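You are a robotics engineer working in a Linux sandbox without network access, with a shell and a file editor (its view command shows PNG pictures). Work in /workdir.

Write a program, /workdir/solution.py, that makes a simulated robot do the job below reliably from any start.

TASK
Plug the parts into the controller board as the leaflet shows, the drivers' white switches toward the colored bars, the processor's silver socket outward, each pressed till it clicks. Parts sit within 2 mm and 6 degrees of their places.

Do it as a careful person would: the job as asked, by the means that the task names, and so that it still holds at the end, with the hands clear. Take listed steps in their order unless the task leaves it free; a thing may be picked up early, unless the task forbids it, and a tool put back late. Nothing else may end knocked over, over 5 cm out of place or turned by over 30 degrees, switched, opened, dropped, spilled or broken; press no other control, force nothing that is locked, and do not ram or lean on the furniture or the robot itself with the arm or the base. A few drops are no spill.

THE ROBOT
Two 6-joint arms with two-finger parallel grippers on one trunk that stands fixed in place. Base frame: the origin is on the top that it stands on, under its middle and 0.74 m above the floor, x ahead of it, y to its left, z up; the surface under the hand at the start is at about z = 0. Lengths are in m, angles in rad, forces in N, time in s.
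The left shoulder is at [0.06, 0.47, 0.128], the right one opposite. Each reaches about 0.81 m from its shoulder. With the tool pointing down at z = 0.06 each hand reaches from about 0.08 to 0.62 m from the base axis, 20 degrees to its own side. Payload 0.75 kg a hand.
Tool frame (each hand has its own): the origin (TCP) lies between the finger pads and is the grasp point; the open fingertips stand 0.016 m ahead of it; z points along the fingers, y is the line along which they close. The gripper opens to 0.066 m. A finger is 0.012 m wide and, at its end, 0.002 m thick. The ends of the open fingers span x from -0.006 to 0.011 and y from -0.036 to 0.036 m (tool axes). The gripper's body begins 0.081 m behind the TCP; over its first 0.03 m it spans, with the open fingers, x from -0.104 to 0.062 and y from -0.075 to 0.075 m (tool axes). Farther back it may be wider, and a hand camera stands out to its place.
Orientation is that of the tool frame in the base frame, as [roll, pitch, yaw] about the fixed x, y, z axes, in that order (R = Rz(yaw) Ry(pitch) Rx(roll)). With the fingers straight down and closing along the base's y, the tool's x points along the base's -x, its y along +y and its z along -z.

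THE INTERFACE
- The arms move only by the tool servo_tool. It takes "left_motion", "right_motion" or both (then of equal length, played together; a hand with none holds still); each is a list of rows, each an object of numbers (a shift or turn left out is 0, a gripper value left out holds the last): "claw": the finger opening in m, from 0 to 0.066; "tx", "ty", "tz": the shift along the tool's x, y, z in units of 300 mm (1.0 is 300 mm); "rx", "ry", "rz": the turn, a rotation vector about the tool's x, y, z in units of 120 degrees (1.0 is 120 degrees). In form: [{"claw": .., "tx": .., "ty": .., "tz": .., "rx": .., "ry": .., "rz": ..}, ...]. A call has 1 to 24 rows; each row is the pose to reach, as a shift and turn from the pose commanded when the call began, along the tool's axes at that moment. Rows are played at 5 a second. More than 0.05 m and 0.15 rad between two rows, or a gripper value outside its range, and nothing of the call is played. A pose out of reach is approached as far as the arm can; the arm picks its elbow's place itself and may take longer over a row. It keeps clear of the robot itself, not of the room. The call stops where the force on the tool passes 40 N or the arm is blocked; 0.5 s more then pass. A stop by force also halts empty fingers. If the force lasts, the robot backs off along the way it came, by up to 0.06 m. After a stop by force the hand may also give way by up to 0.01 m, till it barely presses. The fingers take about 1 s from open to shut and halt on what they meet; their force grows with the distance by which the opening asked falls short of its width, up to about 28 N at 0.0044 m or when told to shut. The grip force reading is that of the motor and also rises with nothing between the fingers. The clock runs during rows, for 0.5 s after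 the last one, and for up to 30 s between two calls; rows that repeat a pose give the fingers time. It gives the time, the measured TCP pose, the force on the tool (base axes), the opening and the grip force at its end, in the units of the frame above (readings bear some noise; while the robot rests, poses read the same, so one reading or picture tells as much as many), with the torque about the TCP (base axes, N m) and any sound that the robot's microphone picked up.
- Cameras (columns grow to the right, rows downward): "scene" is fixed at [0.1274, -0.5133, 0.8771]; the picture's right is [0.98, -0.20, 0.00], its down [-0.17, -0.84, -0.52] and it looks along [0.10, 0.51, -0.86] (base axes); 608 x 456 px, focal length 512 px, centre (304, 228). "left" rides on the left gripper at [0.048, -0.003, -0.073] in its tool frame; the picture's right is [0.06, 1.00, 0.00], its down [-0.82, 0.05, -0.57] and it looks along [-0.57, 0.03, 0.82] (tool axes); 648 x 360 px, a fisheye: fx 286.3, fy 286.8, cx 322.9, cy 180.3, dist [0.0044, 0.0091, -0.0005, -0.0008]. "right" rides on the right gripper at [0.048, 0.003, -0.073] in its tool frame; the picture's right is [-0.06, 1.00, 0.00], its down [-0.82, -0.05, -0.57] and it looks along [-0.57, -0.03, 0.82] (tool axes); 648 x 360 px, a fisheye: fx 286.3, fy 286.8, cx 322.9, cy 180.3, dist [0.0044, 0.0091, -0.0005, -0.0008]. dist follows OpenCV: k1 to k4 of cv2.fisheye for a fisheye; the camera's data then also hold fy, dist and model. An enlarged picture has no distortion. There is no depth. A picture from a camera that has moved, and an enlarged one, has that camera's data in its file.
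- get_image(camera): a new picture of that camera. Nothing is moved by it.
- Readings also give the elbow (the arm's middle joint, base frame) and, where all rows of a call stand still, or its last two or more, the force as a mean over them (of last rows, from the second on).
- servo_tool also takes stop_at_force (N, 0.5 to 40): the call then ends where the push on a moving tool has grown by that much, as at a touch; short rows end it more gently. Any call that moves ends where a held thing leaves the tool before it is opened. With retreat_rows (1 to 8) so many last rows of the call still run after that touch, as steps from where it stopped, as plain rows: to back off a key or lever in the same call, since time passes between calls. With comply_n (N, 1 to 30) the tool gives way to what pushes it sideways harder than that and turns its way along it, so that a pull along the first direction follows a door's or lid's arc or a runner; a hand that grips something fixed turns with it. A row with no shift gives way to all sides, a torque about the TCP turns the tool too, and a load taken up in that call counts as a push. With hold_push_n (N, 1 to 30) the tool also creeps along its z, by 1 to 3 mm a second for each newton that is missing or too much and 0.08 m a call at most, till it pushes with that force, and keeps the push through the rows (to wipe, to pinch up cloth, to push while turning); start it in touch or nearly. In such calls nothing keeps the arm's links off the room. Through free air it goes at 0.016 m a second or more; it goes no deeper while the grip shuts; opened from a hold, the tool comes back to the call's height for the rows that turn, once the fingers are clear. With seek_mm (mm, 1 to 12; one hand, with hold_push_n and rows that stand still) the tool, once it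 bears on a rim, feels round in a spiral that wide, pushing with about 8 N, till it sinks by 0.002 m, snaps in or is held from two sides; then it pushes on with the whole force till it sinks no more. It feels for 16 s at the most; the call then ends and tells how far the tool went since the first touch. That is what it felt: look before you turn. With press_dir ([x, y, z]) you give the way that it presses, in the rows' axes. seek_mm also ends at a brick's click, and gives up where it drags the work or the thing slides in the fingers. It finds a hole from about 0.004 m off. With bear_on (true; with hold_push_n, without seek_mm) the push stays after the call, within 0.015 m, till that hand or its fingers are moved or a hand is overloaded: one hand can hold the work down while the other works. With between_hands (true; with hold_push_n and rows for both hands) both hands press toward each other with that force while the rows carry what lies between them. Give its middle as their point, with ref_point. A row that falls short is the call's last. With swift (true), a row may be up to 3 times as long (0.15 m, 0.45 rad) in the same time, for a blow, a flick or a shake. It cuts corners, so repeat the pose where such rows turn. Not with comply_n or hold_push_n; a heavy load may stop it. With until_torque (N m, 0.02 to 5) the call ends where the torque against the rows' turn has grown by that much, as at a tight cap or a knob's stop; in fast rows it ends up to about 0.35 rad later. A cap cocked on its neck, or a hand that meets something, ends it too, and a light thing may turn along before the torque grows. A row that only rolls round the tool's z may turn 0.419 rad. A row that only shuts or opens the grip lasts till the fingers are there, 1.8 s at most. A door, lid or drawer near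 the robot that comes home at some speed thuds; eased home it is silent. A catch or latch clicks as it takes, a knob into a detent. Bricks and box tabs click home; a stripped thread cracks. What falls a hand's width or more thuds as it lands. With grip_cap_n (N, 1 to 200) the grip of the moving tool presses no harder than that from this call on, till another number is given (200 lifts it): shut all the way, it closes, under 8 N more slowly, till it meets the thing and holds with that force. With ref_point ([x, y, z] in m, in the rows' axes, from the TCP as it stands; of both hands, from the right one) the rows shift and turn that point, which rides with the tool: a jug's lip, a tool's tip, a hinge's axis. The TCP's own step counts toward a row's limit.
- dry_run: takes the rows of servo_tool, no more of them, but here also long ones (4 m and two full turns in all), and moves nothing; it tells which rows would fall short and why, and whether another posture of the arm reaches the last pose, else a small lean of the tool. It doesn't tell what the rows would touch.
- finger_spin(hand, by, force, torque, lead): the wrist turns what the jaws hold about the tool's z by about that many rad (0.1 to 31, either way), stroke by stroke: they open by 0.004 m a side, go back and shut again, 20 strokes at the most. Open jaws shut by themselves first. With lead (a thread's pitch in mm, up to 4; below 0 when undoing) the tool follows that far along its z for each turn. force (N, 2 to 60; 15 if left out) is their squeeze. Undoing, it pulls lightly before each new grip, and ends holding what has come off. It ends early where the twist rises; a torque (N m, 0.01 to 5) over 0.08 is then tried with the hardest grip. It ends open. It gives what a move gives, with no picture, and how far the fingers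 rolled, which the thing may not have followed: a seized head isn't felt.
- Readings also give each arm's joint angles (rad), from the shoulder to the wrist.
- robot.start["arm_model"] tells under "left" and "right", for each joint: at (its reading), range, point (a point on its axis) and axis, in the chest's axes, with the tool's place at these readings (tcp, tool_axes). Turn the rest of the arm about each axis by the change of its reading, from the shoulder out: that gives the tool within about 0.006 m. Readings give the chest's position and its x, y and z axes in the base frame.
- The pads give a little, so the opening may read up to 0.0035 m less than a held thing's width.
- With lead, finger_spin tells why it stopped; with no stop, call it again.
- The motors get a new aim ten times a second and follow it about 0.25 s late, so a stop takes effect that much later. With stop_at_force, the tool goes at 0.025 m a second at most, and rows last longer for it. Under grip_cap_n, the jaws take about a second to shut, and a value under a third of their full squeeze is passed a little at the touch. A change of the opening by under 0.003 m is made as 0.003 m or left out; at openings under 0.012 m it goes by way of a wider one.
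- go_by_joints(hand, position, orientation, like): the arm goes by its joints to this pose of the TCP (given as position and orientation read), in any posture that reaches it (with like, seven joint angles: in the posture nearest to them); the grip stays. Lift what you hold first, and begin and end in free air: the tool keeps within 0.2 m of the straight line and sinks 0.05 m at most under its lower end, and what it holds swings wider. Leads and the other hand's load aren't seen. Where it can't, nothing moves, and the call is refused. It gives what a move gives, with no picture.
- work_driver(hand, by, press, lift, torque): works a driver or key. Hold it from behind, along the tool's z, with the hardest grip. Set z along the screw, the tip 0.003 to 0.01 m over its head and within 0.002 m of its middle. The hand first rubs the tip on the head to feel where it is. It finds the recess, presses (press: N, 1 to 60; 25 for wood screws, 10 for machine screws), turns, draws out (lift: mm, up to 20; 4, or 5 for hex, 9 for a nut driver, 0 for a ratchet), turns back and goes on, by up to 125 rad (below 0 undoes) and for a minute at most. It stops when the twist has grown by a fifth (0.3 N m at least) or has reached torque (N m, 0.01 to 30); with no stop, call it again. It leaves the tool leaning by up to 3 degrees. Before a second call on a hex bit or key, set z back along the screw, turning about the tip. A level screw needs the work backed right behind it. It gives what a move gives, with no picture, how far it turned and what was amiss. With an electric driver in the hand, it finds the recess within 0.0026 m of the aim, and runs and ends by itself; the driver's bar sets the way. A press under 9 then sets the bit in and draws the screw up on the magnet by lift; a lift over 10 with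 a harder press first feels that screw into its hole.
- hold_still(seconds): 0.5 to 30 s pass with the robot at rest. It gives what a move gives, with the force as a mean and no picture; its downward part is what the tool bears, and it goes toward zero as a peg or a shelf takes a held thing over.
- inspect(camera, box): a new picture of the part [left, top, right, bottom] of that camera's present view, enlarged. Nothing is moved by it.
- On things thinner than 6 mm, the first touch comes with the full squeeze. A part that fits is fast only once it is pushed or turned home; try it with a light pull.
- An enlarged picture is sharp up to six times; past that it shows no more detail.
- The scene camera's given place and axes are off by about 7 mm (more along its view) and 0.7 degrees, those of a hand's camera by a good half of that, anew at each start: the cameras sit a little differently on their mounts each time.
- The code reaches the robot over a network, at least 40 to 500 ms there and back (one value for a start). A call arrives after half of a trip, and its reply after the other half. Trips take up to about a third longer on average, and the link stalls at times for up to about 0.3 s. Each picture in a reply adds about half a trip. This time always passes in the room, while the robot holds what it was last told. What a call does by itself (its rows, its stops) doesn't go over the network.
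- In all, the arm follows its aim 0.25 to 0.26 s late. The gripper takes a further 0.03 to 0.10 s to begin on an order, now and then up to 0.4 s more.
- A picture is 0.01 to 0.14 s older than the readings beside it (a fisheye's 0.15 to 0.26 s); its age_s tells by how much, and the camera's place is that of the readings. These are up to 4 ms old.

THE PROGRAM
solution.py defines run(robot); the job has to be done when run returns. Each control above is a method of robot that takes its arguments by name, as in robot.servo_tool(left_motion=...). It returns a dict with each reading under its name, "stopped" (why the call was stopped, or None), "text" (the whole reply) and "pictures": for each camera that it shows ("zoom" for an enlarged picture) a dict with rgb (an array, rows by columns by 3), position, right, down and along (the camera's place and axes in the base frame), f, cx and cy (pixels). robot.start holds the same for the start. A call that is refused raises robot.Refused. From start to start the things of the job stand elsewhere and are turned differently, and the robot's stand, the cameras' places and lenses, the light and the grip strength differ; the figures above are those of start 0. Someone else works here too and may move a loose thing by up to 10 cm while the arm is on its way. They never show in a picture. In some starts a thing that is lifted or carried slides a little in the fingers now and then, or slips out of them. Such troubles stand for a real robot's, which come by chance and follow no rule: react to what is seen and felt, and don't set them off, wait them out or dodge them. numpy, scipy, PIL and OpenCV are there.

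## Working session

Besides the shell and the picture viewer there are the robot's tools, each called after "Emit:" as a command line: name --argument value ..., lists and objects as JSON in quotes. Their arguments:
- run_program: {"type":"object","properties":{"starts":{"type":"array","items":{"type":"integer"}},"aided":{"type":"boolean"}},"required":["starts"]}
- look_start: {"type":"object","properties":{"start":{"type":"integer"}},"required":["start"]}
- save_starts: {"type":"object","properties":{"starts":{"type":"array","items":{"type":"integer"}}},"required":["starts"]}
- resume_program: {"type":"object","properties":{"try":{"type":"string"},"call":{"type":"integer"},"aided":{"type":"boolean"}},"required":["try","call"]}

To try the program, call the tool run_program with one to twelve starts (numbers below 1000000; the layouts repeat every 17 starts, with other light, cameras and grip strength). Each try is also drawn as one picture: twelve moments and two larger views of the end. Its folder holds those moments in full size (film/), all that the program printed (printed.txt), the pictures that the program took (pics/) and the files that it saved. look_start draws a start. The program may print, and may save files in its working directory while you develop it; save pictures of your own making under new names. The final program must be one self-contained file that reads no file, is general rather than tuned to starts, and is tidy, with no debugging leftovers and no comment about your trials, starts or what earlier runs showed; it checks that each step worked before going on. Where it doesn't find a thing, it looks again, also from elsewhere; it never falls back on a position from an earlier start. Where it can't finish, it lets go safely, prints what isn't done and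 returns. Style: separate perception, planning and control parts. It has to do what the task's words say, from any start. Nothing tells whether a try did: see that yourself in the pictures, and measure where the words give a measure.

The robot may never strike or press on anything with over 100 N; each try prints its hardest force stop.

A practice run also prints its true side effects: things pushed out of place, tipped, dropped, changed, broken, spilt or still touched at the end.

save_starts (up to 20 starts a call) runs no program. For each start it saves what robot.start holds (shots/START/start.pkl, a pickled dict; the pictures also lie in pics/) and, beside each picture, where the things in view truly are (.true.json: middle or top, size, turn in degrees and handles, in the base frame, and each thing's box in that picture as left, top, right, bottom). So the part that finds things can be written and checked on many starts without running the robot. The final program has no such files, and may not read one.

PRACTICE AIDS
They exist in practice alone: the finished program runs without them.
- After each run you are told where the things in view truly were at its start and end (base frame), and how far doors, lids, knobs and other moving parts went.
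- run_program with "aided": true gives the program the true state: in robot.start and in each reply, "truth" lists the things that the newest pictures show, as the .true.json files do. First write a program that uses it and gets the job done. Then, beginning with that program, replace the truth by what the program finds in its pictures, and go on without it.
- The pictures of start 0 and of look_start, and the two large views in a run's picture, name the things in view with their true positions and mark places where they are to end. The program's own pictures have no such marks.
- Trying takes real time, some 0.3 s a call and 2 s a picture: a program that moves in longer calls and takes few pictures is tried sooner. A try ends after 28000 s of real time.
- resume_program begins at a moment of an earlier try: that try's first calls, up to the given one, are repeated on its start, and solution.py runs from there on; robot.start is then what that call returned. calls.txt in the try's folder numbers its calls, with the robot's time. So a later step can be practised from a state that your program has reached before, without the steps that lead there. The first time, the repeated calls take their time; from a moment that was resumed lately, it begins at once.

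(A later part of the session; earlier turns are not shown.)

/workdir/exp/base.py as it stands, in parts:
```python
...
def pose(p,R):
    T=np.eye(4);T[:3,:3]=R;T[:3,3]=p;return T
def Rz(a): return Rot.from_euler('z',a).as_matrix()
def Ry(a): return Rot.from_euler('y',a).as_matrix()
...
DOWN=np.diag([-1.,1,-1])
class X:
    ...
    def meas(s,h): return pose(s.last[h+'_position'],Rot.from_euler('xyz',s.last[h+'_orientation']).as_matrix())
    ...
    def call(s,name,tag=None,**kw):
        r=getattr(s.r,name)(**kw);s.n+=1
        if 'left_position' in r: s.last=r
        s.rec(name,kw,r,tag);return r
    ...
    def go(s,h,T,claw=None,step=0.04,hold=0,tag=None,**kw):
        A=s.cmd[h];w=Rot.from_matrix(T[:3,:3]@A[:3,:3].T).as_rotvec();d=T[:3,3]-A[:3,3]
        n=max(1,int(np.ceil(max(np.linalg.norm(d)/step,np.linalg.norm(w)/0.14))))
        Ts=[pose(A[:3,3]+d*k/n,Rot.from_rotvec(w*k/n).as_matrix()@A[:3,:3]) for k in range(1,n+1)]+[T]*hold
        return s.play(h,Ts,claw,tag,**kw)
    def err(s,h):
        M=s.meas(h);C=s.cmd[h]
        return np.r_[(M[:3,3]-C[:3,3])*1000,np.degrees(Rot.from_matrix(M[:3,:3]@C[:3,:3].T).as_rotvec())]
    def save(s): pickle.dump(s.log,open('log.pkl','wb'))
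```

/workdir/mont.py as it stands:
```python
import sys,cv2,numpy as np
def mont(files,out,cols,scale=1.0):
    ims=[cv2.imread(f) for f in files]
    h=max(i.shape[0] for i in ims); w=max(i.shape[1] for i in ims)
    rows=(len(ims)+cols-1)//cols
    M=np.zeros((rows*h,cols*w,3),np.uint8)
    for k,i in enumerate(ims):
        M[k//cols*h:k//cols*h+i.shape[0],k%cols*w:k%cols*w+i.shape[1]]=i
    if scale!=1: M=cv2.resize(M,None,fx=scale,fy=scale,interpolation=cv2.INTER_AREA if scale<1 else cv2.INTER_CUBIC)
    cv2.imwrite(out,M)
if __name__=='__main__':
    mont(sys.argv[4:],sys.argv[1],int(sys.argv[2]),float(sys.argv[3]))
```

View /workdir/tmp/a.png

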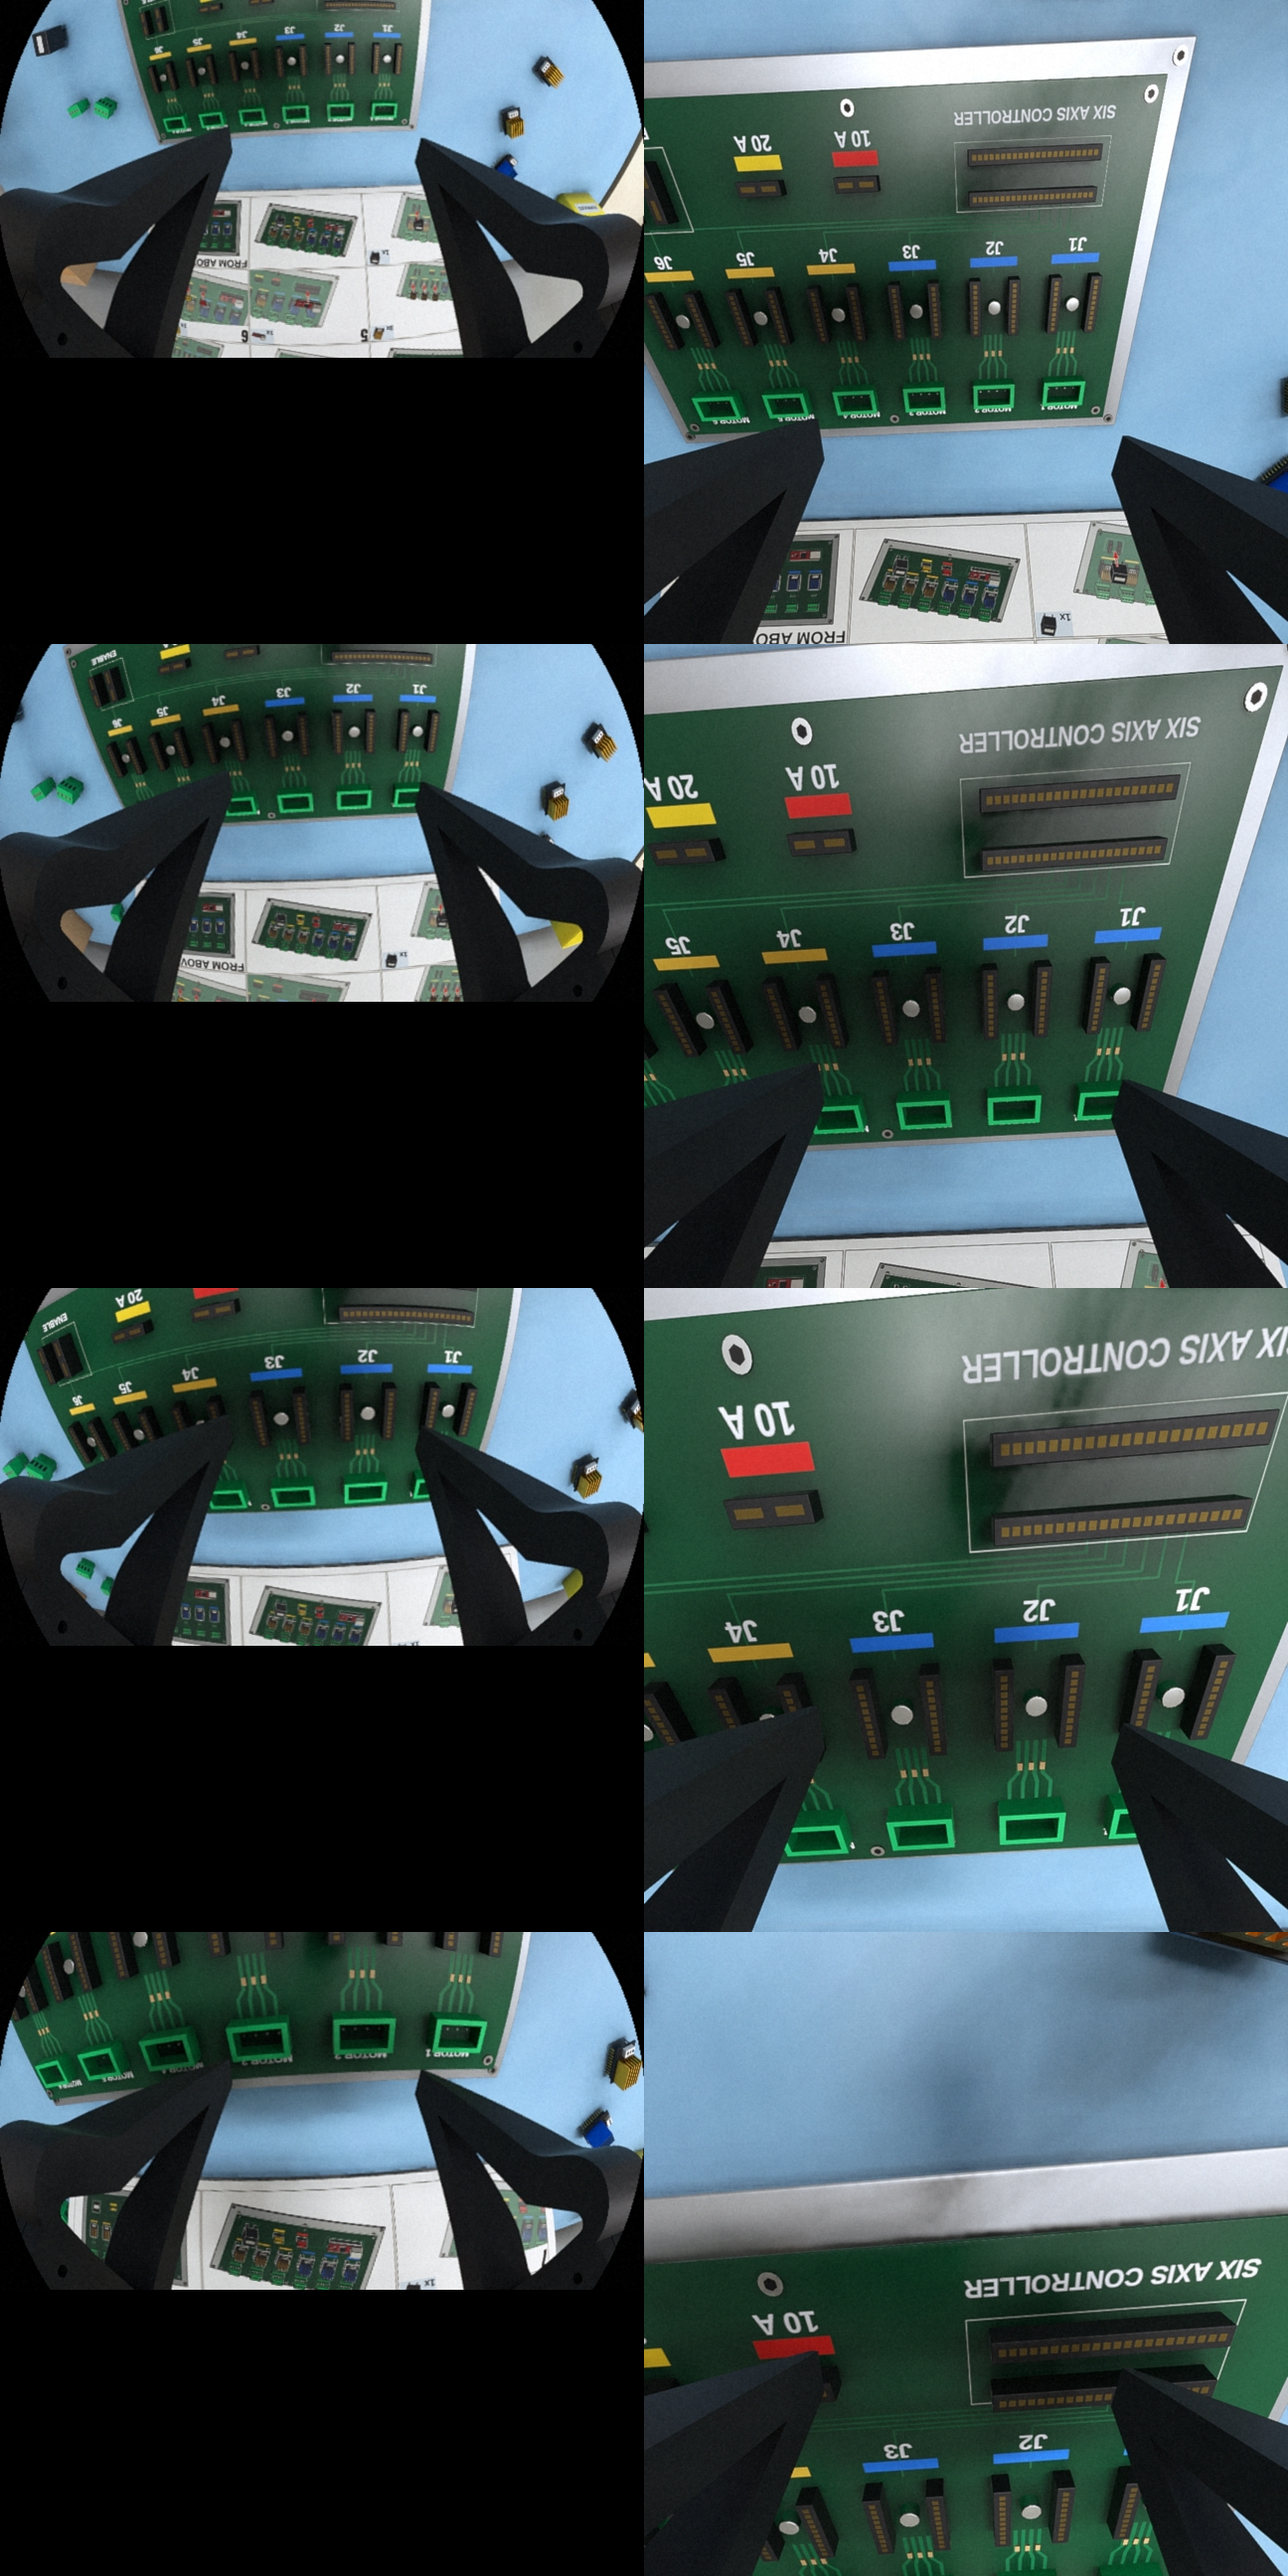

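```bash
cd /workdir; cat >> exp/base.py <<'E'
CAMP={'left':np.array([0.048,-0.003,-0.073]),'right':np.array([0.048,0.003,-0.073])}
def cam_in_tool(start,h):
    p=start['pictures'][h];T=pose(start[h+'_position'],Rot.from_euler('xyz',start[h+'_orientation']).as_matrix())
    return np.linalg.inv(T)@pose(p['position'],np.c_[p['right'],p['down'],p['along']])
def fish(p,v):
    r=np.hypot(v[0],v[1]);th=np.arctan2(r,v[2]);k=p['dist'];td=th*(1+k[0]*th**2+k[1]*th**4+k[2]*th**6+k[3]*th**8)
    return np.array([p['cx']+p['f']*td*v[0]/max(r,1e-9),p['cy']+p['fy']*td*v[1]/max(r,1e-9)])
def zoom_at(x,h,P,rad,tag=None):
    C=x.meas(h)@cam_in_tool(x.r.start,h);v=(np.linalg.inv(C)@np.r_[P,1])[:3];p=x.r.start['pictures'][h]
    u=fish(p,v);s=rad/np.linalg.norm(v)*p['f']
    box=[int(max(0,u[0]-s)),int(max(0,u[1]-s)),int(min(648,u[0]+s)),int(min(360,u[1]+s))]
    return x.call('inspect',camera=h,box=box,tag=tag)
E
cat > exp/e2.py <<'E'
def run(robot):
    x=X(robot);t0=time.time()
    things=[('left','bsd',[0.475,0.295,0.014],-124),('left','gsd',[0.198,0.108,0.011],-103),('left','rpm',[0.169,0.293,0.012],88),('left','yf',[0.23,0.227,0.002],54),
            ('right','gtb',[0.364,-0.186,0.011],-124),('right','br',[0.267,-0.23,0.018],171),('right','rf',[0.129,-0.038,0.002],102)]
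    x.go('right',pose([0.3,-0.35,0.25],DOWN))
    ph='left'
    for h,name,P,yaw in things:
        if h!=ph: x.go('left',pose([0.3,0.35,0.25],DOWN));ph=h
        P=np.array(P)
        sh=np.array([0.06,0.47 if h=='left' else -0.47]);az=np.arctan2(P[1]-sh[1],P[0]-sh[0])
        for k,(da,tilt) in enumerate([(-2.4,0),(-1.2,0),(0,0),(1.2,0),(2.4,0),(0,0.5)]):
            R=Rz(az+da)@Ry(-tilt)@DOWN
            p=P-R[:,2]*0.045+R[:,0]*0.02
            p[2]=max(p[2],0.06 if tilt==0 else 0.05)
            if k==0:
                c=x.cmd[h].copy();c[2,3]=0.15;x.go(h,c)
                x.go(h,pose([p[0],p[1],0.15],Rz(az)@DOWN))
            if k==5: x.go(h,pose(p+[0,0,0.03],Rz(az+1.2)@DOWN))
            r=x.go(h,pose(p,R),hold=2)
            print(name,k,x.err(h),x.n+1)
            zoom_at(x,h,P,0.036 if name!='rpm' else 0.05,tag=name)
        c=x.cmd[h].copy();x.go(h,pose(c[:3,3]+[0,0,0.08],Rz(az)@DOWN))
    x.save()
E
cat exp/base.py exp/e2.py > solution.py
```

```text
(no output)
```

Emit:
run_program --starts '[2]' --aided true

```text
start 2: the program ran to its end; ended at 187 s after 114 calls; force stops 0; side effects: none; picture: runs/005_start2/film.png
truly, at the start (base frame, m): blue stepper driver middle [0.475, 0.295, 0.014], turned -124.0 degrees; green terminal block middle [0.364, -0.186, 0.011], turned -124.0 degrees; blue stepper driver middle [0.545, 0.357, 0.014], turned -21.0 degrees; green terminal block middle [0.46, -0.085, 0.011], turned -120.0 degrees; blue stepper driver middle [0.098, 0.064, 0.014], turned -60.0 degrees; green terminal block middle [0.149, -0.206, 0.011], turned -41.0 degrees; gold stepper driver middle [0.408, 0.279, 0.011], turned -66.0 degrees; green terminal block middle [0.357, -0.231, 0.011], turned 98.0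 degrees; gold stepper driver middle [0.341, 0.314, 0.011], turned -29.0 degrees; green terminal block middle [0.57, -0.257, 0.011], turned 159.0 degrees; gold stepper driver middle [0.198, 0.108, 0.011], turned -103.0 degrees; green terminal block middle [0.526, -0.265, 0.011], turned -119.0 degrees; red processor module middle [0.169, 0.293, 0.012], turned 88.0 degrees; black relay middle [0.267, -0.23, 0.018], turned 171.0 degrees; red fuse middle [0.129, -0.038, 0.002], turned 102.0 degrees; yellow fuse middle [0.23, 0.227, 0.002], turned 54.0 degrees
truly, at the end (base frame, m): blue stepper driver middle [0.475, 0.295, 0.014], turned -124.0 degrees; green terminal block middle [0.364, -0.186, 0.011], turned -124.0 degrees; blue stepper driver middle [0.545, 0.357, 0.014], turned -21.0 degrees; green terminal block middle [0.46, -0.085, 0.011], turned -120.0 degrees; blue stepper driver middle [0.098, 0.064, 0.014], turned -60.0 degrees; green terminal block middle [0.149, -0.206, 0.011], turned -41.0 degrees; gold stepper driver middle [0.408, 0.279, 0.011], turned -66.0 degrees; green terminal block middle [0.357, -0.231, 0.011], turned 98.0 degrees; gold stepper driver middle [0.341, 0.314, 0.011], turned -29.0 degrees; green terminal block middle [0.57, -0.257, 0.011], turned 159.0 degrees; gold stepper driver middle [0.198, 0.108, 0.011], turned -103.0 degrees; green terminal block middle [0.526, -0.265, 0.011], turned -119.0 degrees; red processor module middle [0.26, 0.303, 0.012], turned 128.0 degrees; black relay middle [0.267, -0.23, 0.018], turned 171.0 degrees; red fuse middle [0.129, -0.038, 0.002], turned 102.0 degrees; yellow fuse middle [0.23, 0.227, 0.002], turned 54.0 degrees
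bsd 0 [ 2.1619 -2.9175  4.     -0.2632 -0.2158  0.0838] 5
bsd 1 [ 0.4348 -2.492  -6.4     0.1449  0.889  -0.6598] 7
bsd 2 [ 2.7285  1.3289 -5.7     0.3021  0.8053  0.0844] 9
bsd 3 [ 0.1207  3.6602  0.5     0.0236  0.0244 -0.0198] 11
bsd 4 [-1.44   -1.2219  0.3     0.2231  0.2016 -0.4207] 13
bsd 5 [ 0.5515 -1.6025 -3.3     0.2714  0.694  -0.1561] 16
gsd 0 [ 2.3235 -0.4316  1.9     0.1334 -0.835   0.2318] 21
gsd 1 [ 1.3635 -0.0118 -5.6     1.1871 -0.2453 -0.6244] 23
gsd 2 [ 5.1242  1.4119 -5.5     1.1134 -0.3482 -0.0634] 25
gsd 3 [ 5.2996  4.7682 -2.6     0.8886 -0.637  -0.11  ] 27
gsd 4 [ 0.4698  2.2926 -2.4     0.7297 -0.6407 -0.7944] 29
gsd 5 [ 1.537   0.7406 -3.3     0.8491 -0.6277  0.0775] 32
rpm 0 [ 2.7637 -1.2261  1.4    -0.1321 -0.7964 -0.0433] 37
rpm 1 [ 2.7277 -0.5455  0.      0.1702 -0.5327 -0.389 ] 39
rpm 2 [ 3.7873  0.1701  0.5     0.1818 -0.7349 -0.2144] 41
rpm 3 [ 2.5727  4.7037 -1.6     0.5148 -0.7219 -0.2025] 43
rpm 4 [ 0.3698  3.4415 -1.      0.4325 -0.4707 -0.6652] 45
rpm 5 [ 3.4162 -0.7153  0.8     0.0182 -0.9065  0.2157] 48
yf 0 [ 2.6766 -1.5597  3.1     0.0783 -0.6038  0.3307] 53
yf 1 [ 2.0803 -1.5238 -1.9     0.62   -0.3108 -0.8157] 55
yf 2 [ 4.2647  1.1122 -1.6     0.5816 -0.3349 -0.3594] 57
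yf 3 [ 2.3284  3.7473 -0.5     0.6403 -0.5523 -0.2297] 59
yf 4 [-0.4847  2.4283 -0.7     0.5877 -0.348  -0.9216] 61
yf 5 [ 2.1283 -0.6593  0.3     0.4087 -0.4872  0.045 ] 64
gtb 0 [ 1.3454  1.3605  5.8     0.9351 -0.5628  0.4547] 70
gtb 1 [ 0.8211  0.0259 -2.7     0.0927  0.4007 -0.2856] 72
gtb 2 [-0.6853  2.8532 -2.3     0.319   0.2957 -0.4472] 74
gtb 3 [-3.2296  0.1688  1.4     0.2536  0.1375 -0.2179] 76
gtb 4 [-0.699  -2.4961  1.6     0.3766  0.231  -0.5625] 78
gtb 5 [ 1.1906  0.4096  0.2     0.128   0.2755 -0.122 ] 81
br 0 [ 0.3976  2.6089  4.6     0.8154 -0.3482  0.7604] 86
br 1 [ 1.349   0.6131  0.      0.2325  0.0382 -0.4977] 88
br 2 [-0.2375  2.545  -0.1     0.3022  0.0865 -0.2   ] 90
br 3 [-3.2824 -0.3373  0.9     0.1946 -0.0003 -0.2005] 92
br 4 [-1.0621 -1.8445  1.8     0.331  -0.079  -0.9449] 94
br 5 [ 1.2541  0.628   1.      0.2945 -0.3602 -0.1872] 97
rf 0 [ 1.1141  1.606   4.9     0.5917 -0.6791  0.6864] 102
rf 1 [ 3.9505  0.4164 -5.2    -0.7811 -0.631  -0.7953] 104
rf 2 [ 0.6545  0.3497 -4.5    -0.5872 -0.4043 -0.102 ] 106
rf 3 [-0.5644 -2.6035  0.6    -0.2994 -0.5551 -0.276 ] 108
rf 4 [ 3.4337 -2.9326  0.5    -0.2458 -0.4842 -0.6209] 110
rf 5 [ 3.371   0.2361 -2.     -0.3101 -0.4906 -0.2223] 113
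```

```bash
cd /workdir; P=runs/005_start2/pics; python3 mont.py tmp/a.png 3 0.8 $P/0{05,07,09,11,13,16,70,72,74,76,78,81}_zoom.png;  python3 mont.py tmp/b.png 4 0.7 $P/0{21,23,25,29,53,55,57,64,86,88,90,97}_zoom.png
```

```text
[ WARN:0@0.007] global loadsave.cpp:275 findDecoder imread_('runs/005_start2/pics/005_zoom.png'): can't open/read file: check file path/integrity
[ WARN:0@0.008] global loadsave.cpp:275 findDecoder imread_('runs/005_start2/pics/007_zoom.png'): can't open/read file: check file path/integrity
[ WARN:0@0.008] global loadsave.cpp:275 findDecoder imread_('runs/005_start2/pics/009_zoom.png'): can't open/read file: check file path/integrity
[ WARN:0@0.047] global loadsave.cpp:275 findDecoder imread_('runs/005_start2/pics/070_zoom.png'): can't open/read file: check file path/integrity
[ WARN:0@0.047] global loadsave.cpp:275 findDecoder imread_('runs/005_start2/pics/072_zoom.png'): can't open/read file: check file path/integrity
[ WARN:0@0.047] global loadsave.cpp:275 findDecoder imread_('runs/005_start2/pics/074_zoom.png'): can't open/read file: check file path/integrity
[ WARN:0@0.059] global loadsave.cpp:275 findDecoder imread_('runs/005_start2/pics/078_zoom.png'): can't open/read file: check file path/integrity
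[ WARN:0@0.059] global loadsave.cpp:275 findDecoder imread_('runs/005_start2/pics/081_zoom.png'): can't open/read file: check file path/integrity
Traceback (most recent call last):
  File "/workdir/mont.py", line 12, in <module>
    mont(sys.argv[4:],sys.argv[1],int(sys.argv[2]),float(sys.argv[3]))
    ~~~~^^^^^^^^^^^^^^^^^^^^^^^^^^^^^^^^^^^^^^^^^^^^^^^^^^^^^^^^^^^^^^
  File "/workdir/mont.py", line 4, in mont
    h=max(i.shape[0] for i in ims); w=max(i.shape[1] for i in ims)
  File "/workdir/mont.py", line 4, in <genexpr>
    h=max(i.shape[0] for i in ims); w=max(i.shape[1] for i in ims)
          ^^^^^^^
AttributeError: 'NoneType' object has no attribute 'shape'
[ WARN:0@0.005] global loadsave.cpp:275 findDecoder imread_('runs/005_start2/pics/021_zoom.png'): can't open/read file: check file path/integrity
[ WARN:0@0.005] global loadsave.cpp:275 findDecoder imread_('runs/005_start2/pics/023_zoom.png'): can't open/read file: check file path/integrity
[ WARN:0@0.005] global loadsave.cpp:275 findDecoder imread_('runs/005_start2/pics/025_zoom.png'): can't open/read file: check file path/integrity
[ WARN:0@0.005] global loadsave.cpp:275 findDecoder imread_('runs/005_start2/pics/029_zoom.png'): can't open/read file: check file path/integrity
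[ WARN:0@0.018] global loadsave.cpp:275 findDecoder imread_('runs/005_start2/pics/055_zoom.png'): can't open/read file: check file path/integrity
[ WARN:0@0.018] global loadsave.cpp:275 findDecoder imread_('runs/005_start2/pics/057_zoom.png'): can't open/read file: check file path/integrity
[ WARN:0@0.018] global loadsave.cpp:275 findDecoder imread_('runs/005_start2/pics/064_zoom.png'): can't open/read file: check file path/integrity
[ WARN:0@0.018] global loadsave.cpp:275 findDecoder imread_('runs/005_start2/pics/086_zoom.png'): can't open/read file: check file path/integrity
[ WARN:0@0.018] global loadsave.cpp:275 findDecoder imread_('runs/005_start2/pics/088_zoom.png'): can't open/read file: check file path/integrity
Traceback (most recent call last):
  File "/workdir/mont.py", line 12, in <module>
    mont(sys.argv[4:],sys.argv[1],int(sys.argv[2]),float(sys.argv[3]))
    ~~~~^^^^^^^^^^^^^^^^^^^^^^^^^^^^^^^^^^^^^^^^^^^^^^^^^^^^^^^^^^^^^^
  File "/workdir/mont.py", line 4, in mont
    h=max(i.shape[0] for i in ims); w=max(i.shape[1] for i in ims)
  File "/workdir/mont.py", line 4, in <genexpr>
    h=max(i.shape[0] for i in ims); w=max(i.shape[1] for i in ims)
          ^^^^^^^
AttributeError: 'NoneType' object has no attribute 'shape'
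```

View /workdir/tmp/a.png

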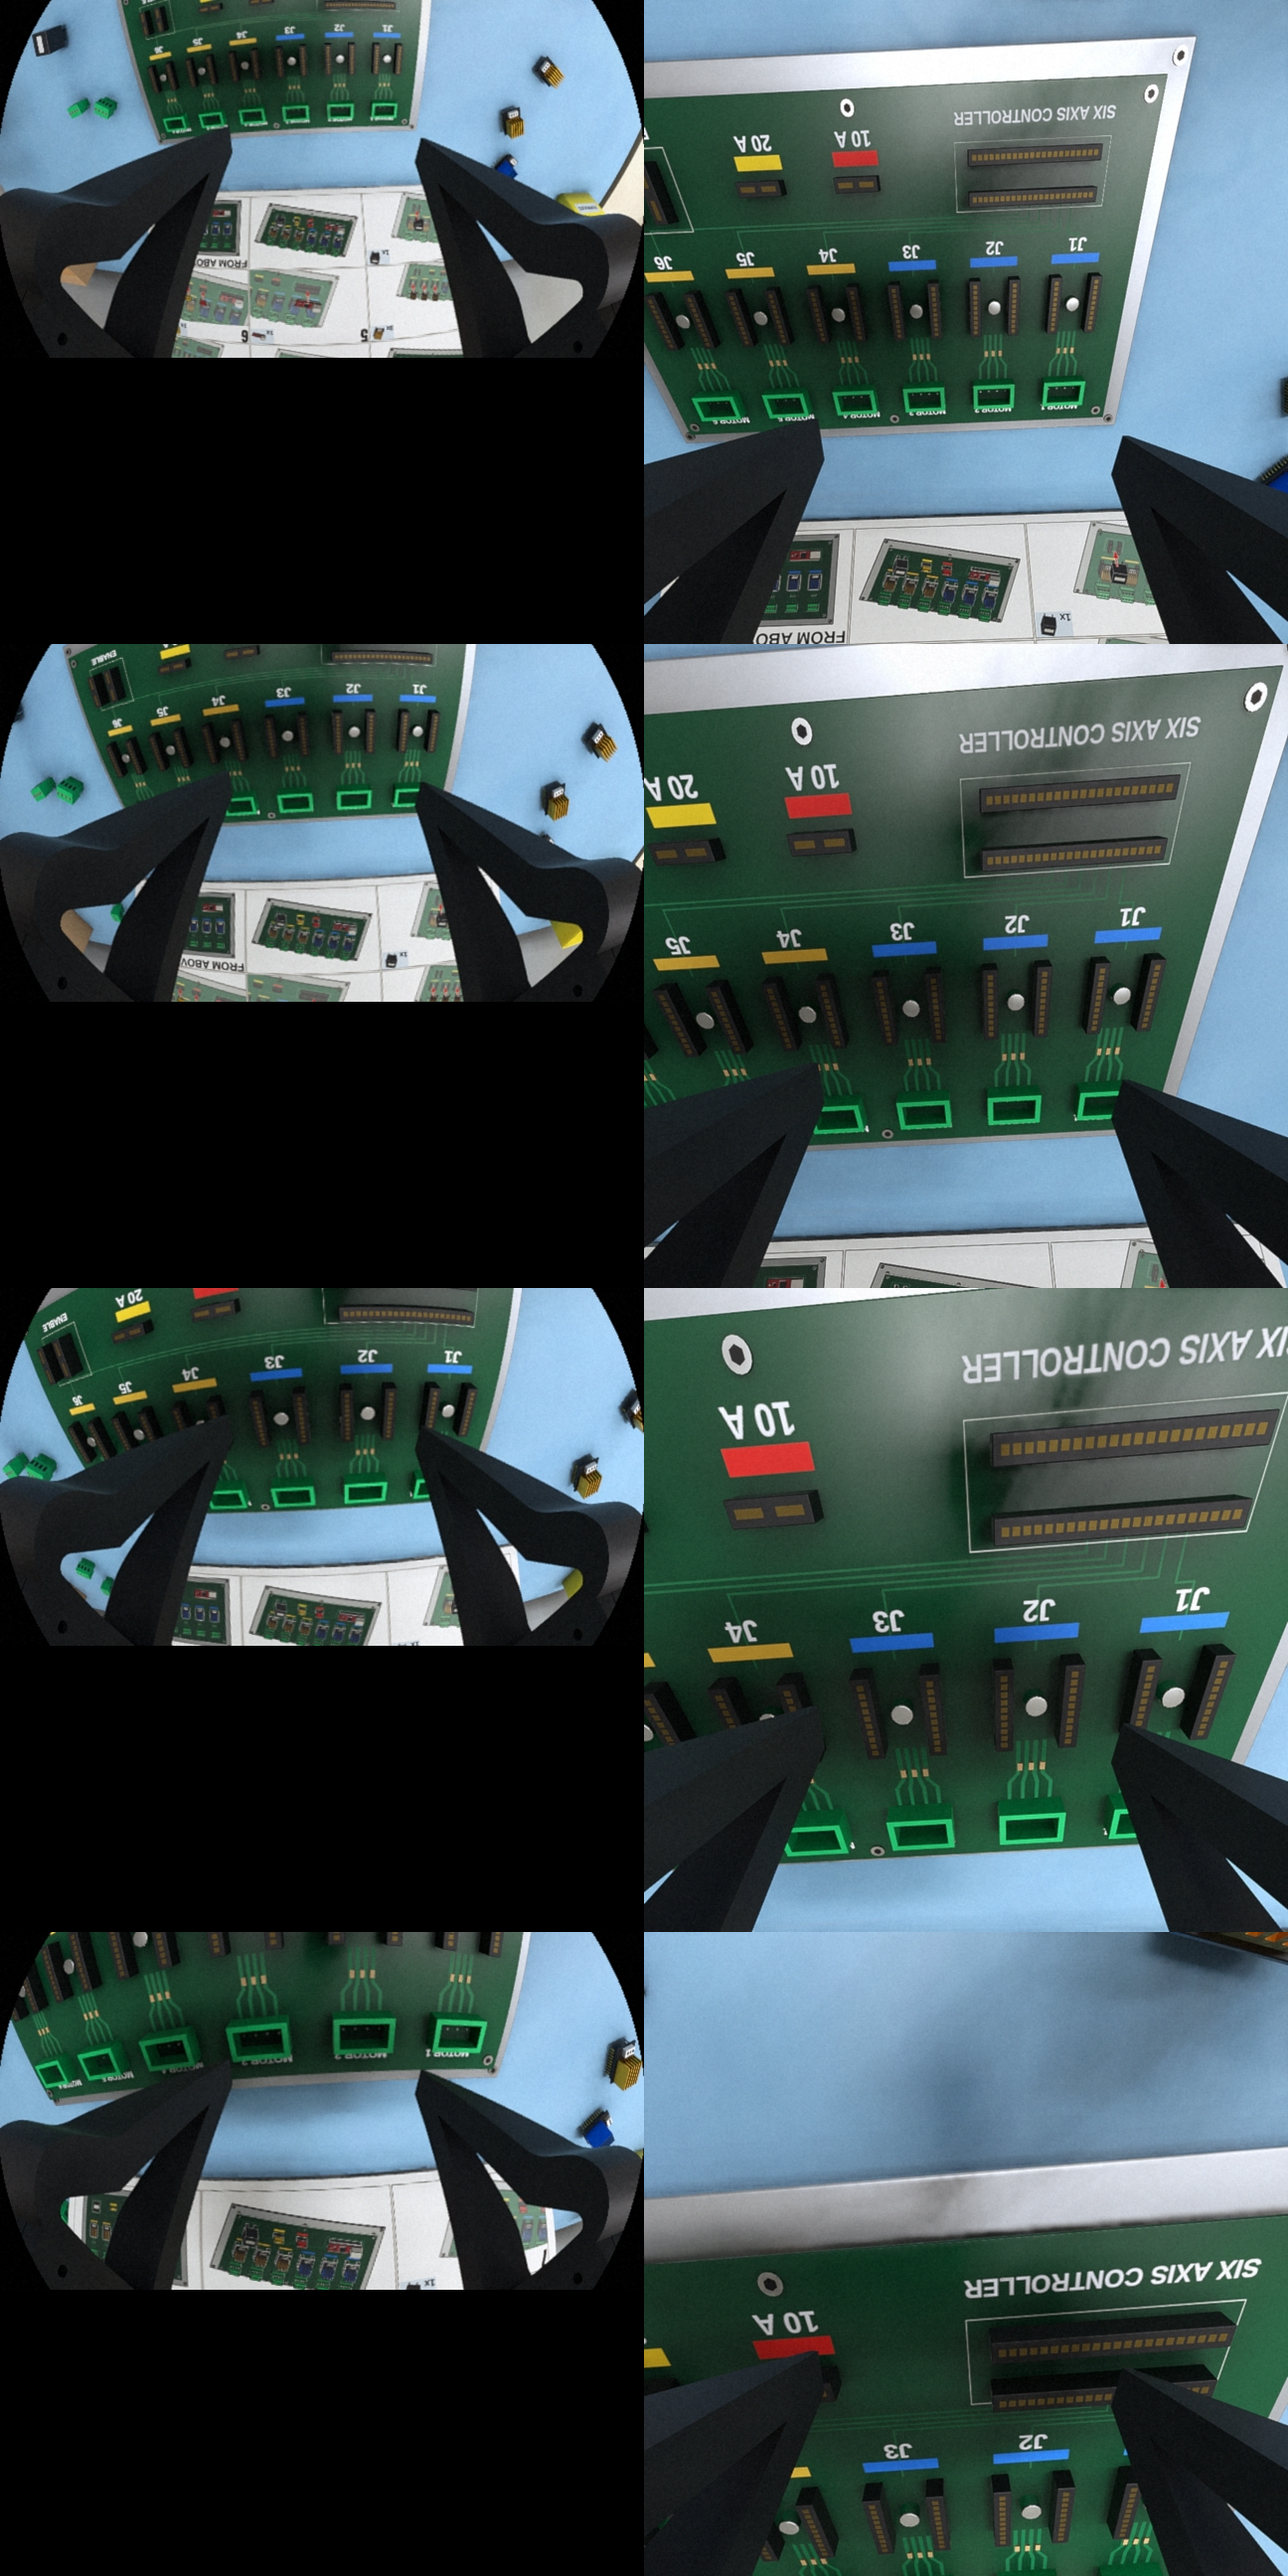

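View /workdir/tmp/b.png

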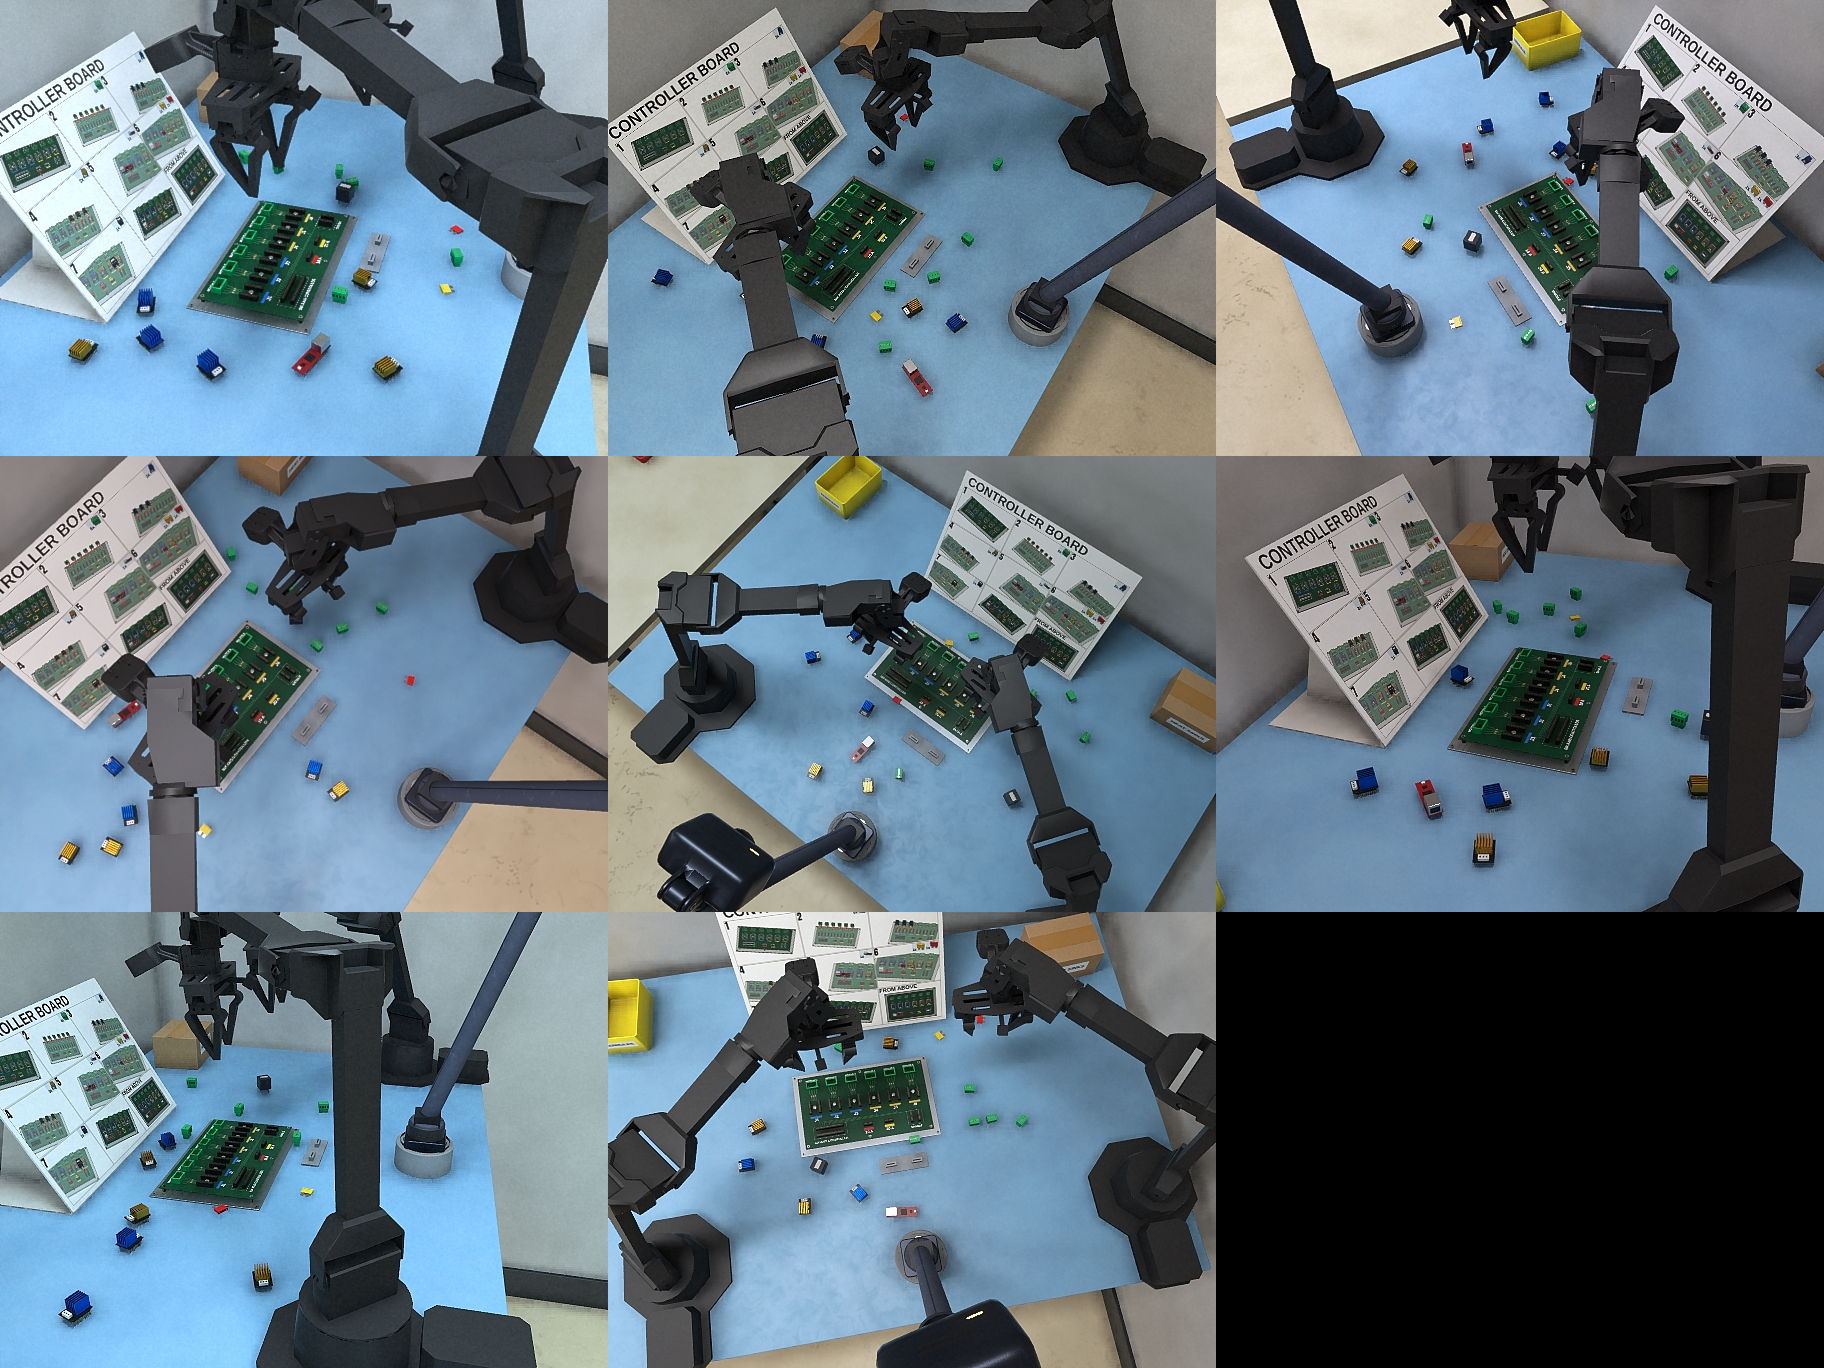

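```bash
cd /workdir; sed -i 's/^def mont(files,out,cols,scale=1.0):/def mont(files,out,cols,scale=1.0):\n    import os\n    if os.path.exists(out): os.remove(out)/' mont.py; P=runs/005_start2/pics; F=($(ls $P/*zoom.png)); echo ${#F[@]}; ls $P | grep zoom.png | tr '\n' ' '; python3 mont.py tmp/a.png 4 0.7 ${F[@]:0:6} ${F[@]:24:6};  python3 mont.py tmp/b.png 4 0.7 ${F[@]:6:4} ${F[@]:18:3} ${F[23]} ${F[@]:30:3} ${F[35]}
```

```text
42
006_zoom.png 008_zoom.png 011_zoom.png 013_zoom.png 016_zoom.png 020_zoom.png 026_zoom.png 028_zoom.png 031_zoom.png 033_zoom.png 036_zoom.png 040_zoom.png 046_zoom.png 048_zoom.png 051_zoom.png 053_zoom.png 056_zoom.png 060_zoom.png 066_zoom.png 068_zoom.png 071_zoom.png 073_zoom.png 076_zoom.png 080_zoom.png 087_zoom.png 090_zoom.png 092_zoom.png 094_zoom.png 097_zoom.png 100_zoom.png 106_zoom.png 109_zoom.png 111_zoom.png 113_zoom.png 116_zoom.png 119_zoom.png 125_zoom.png 127_zoom.png 130_zoom.png 132_zoom.png 134_zoom.png 138_zoom.png 
```

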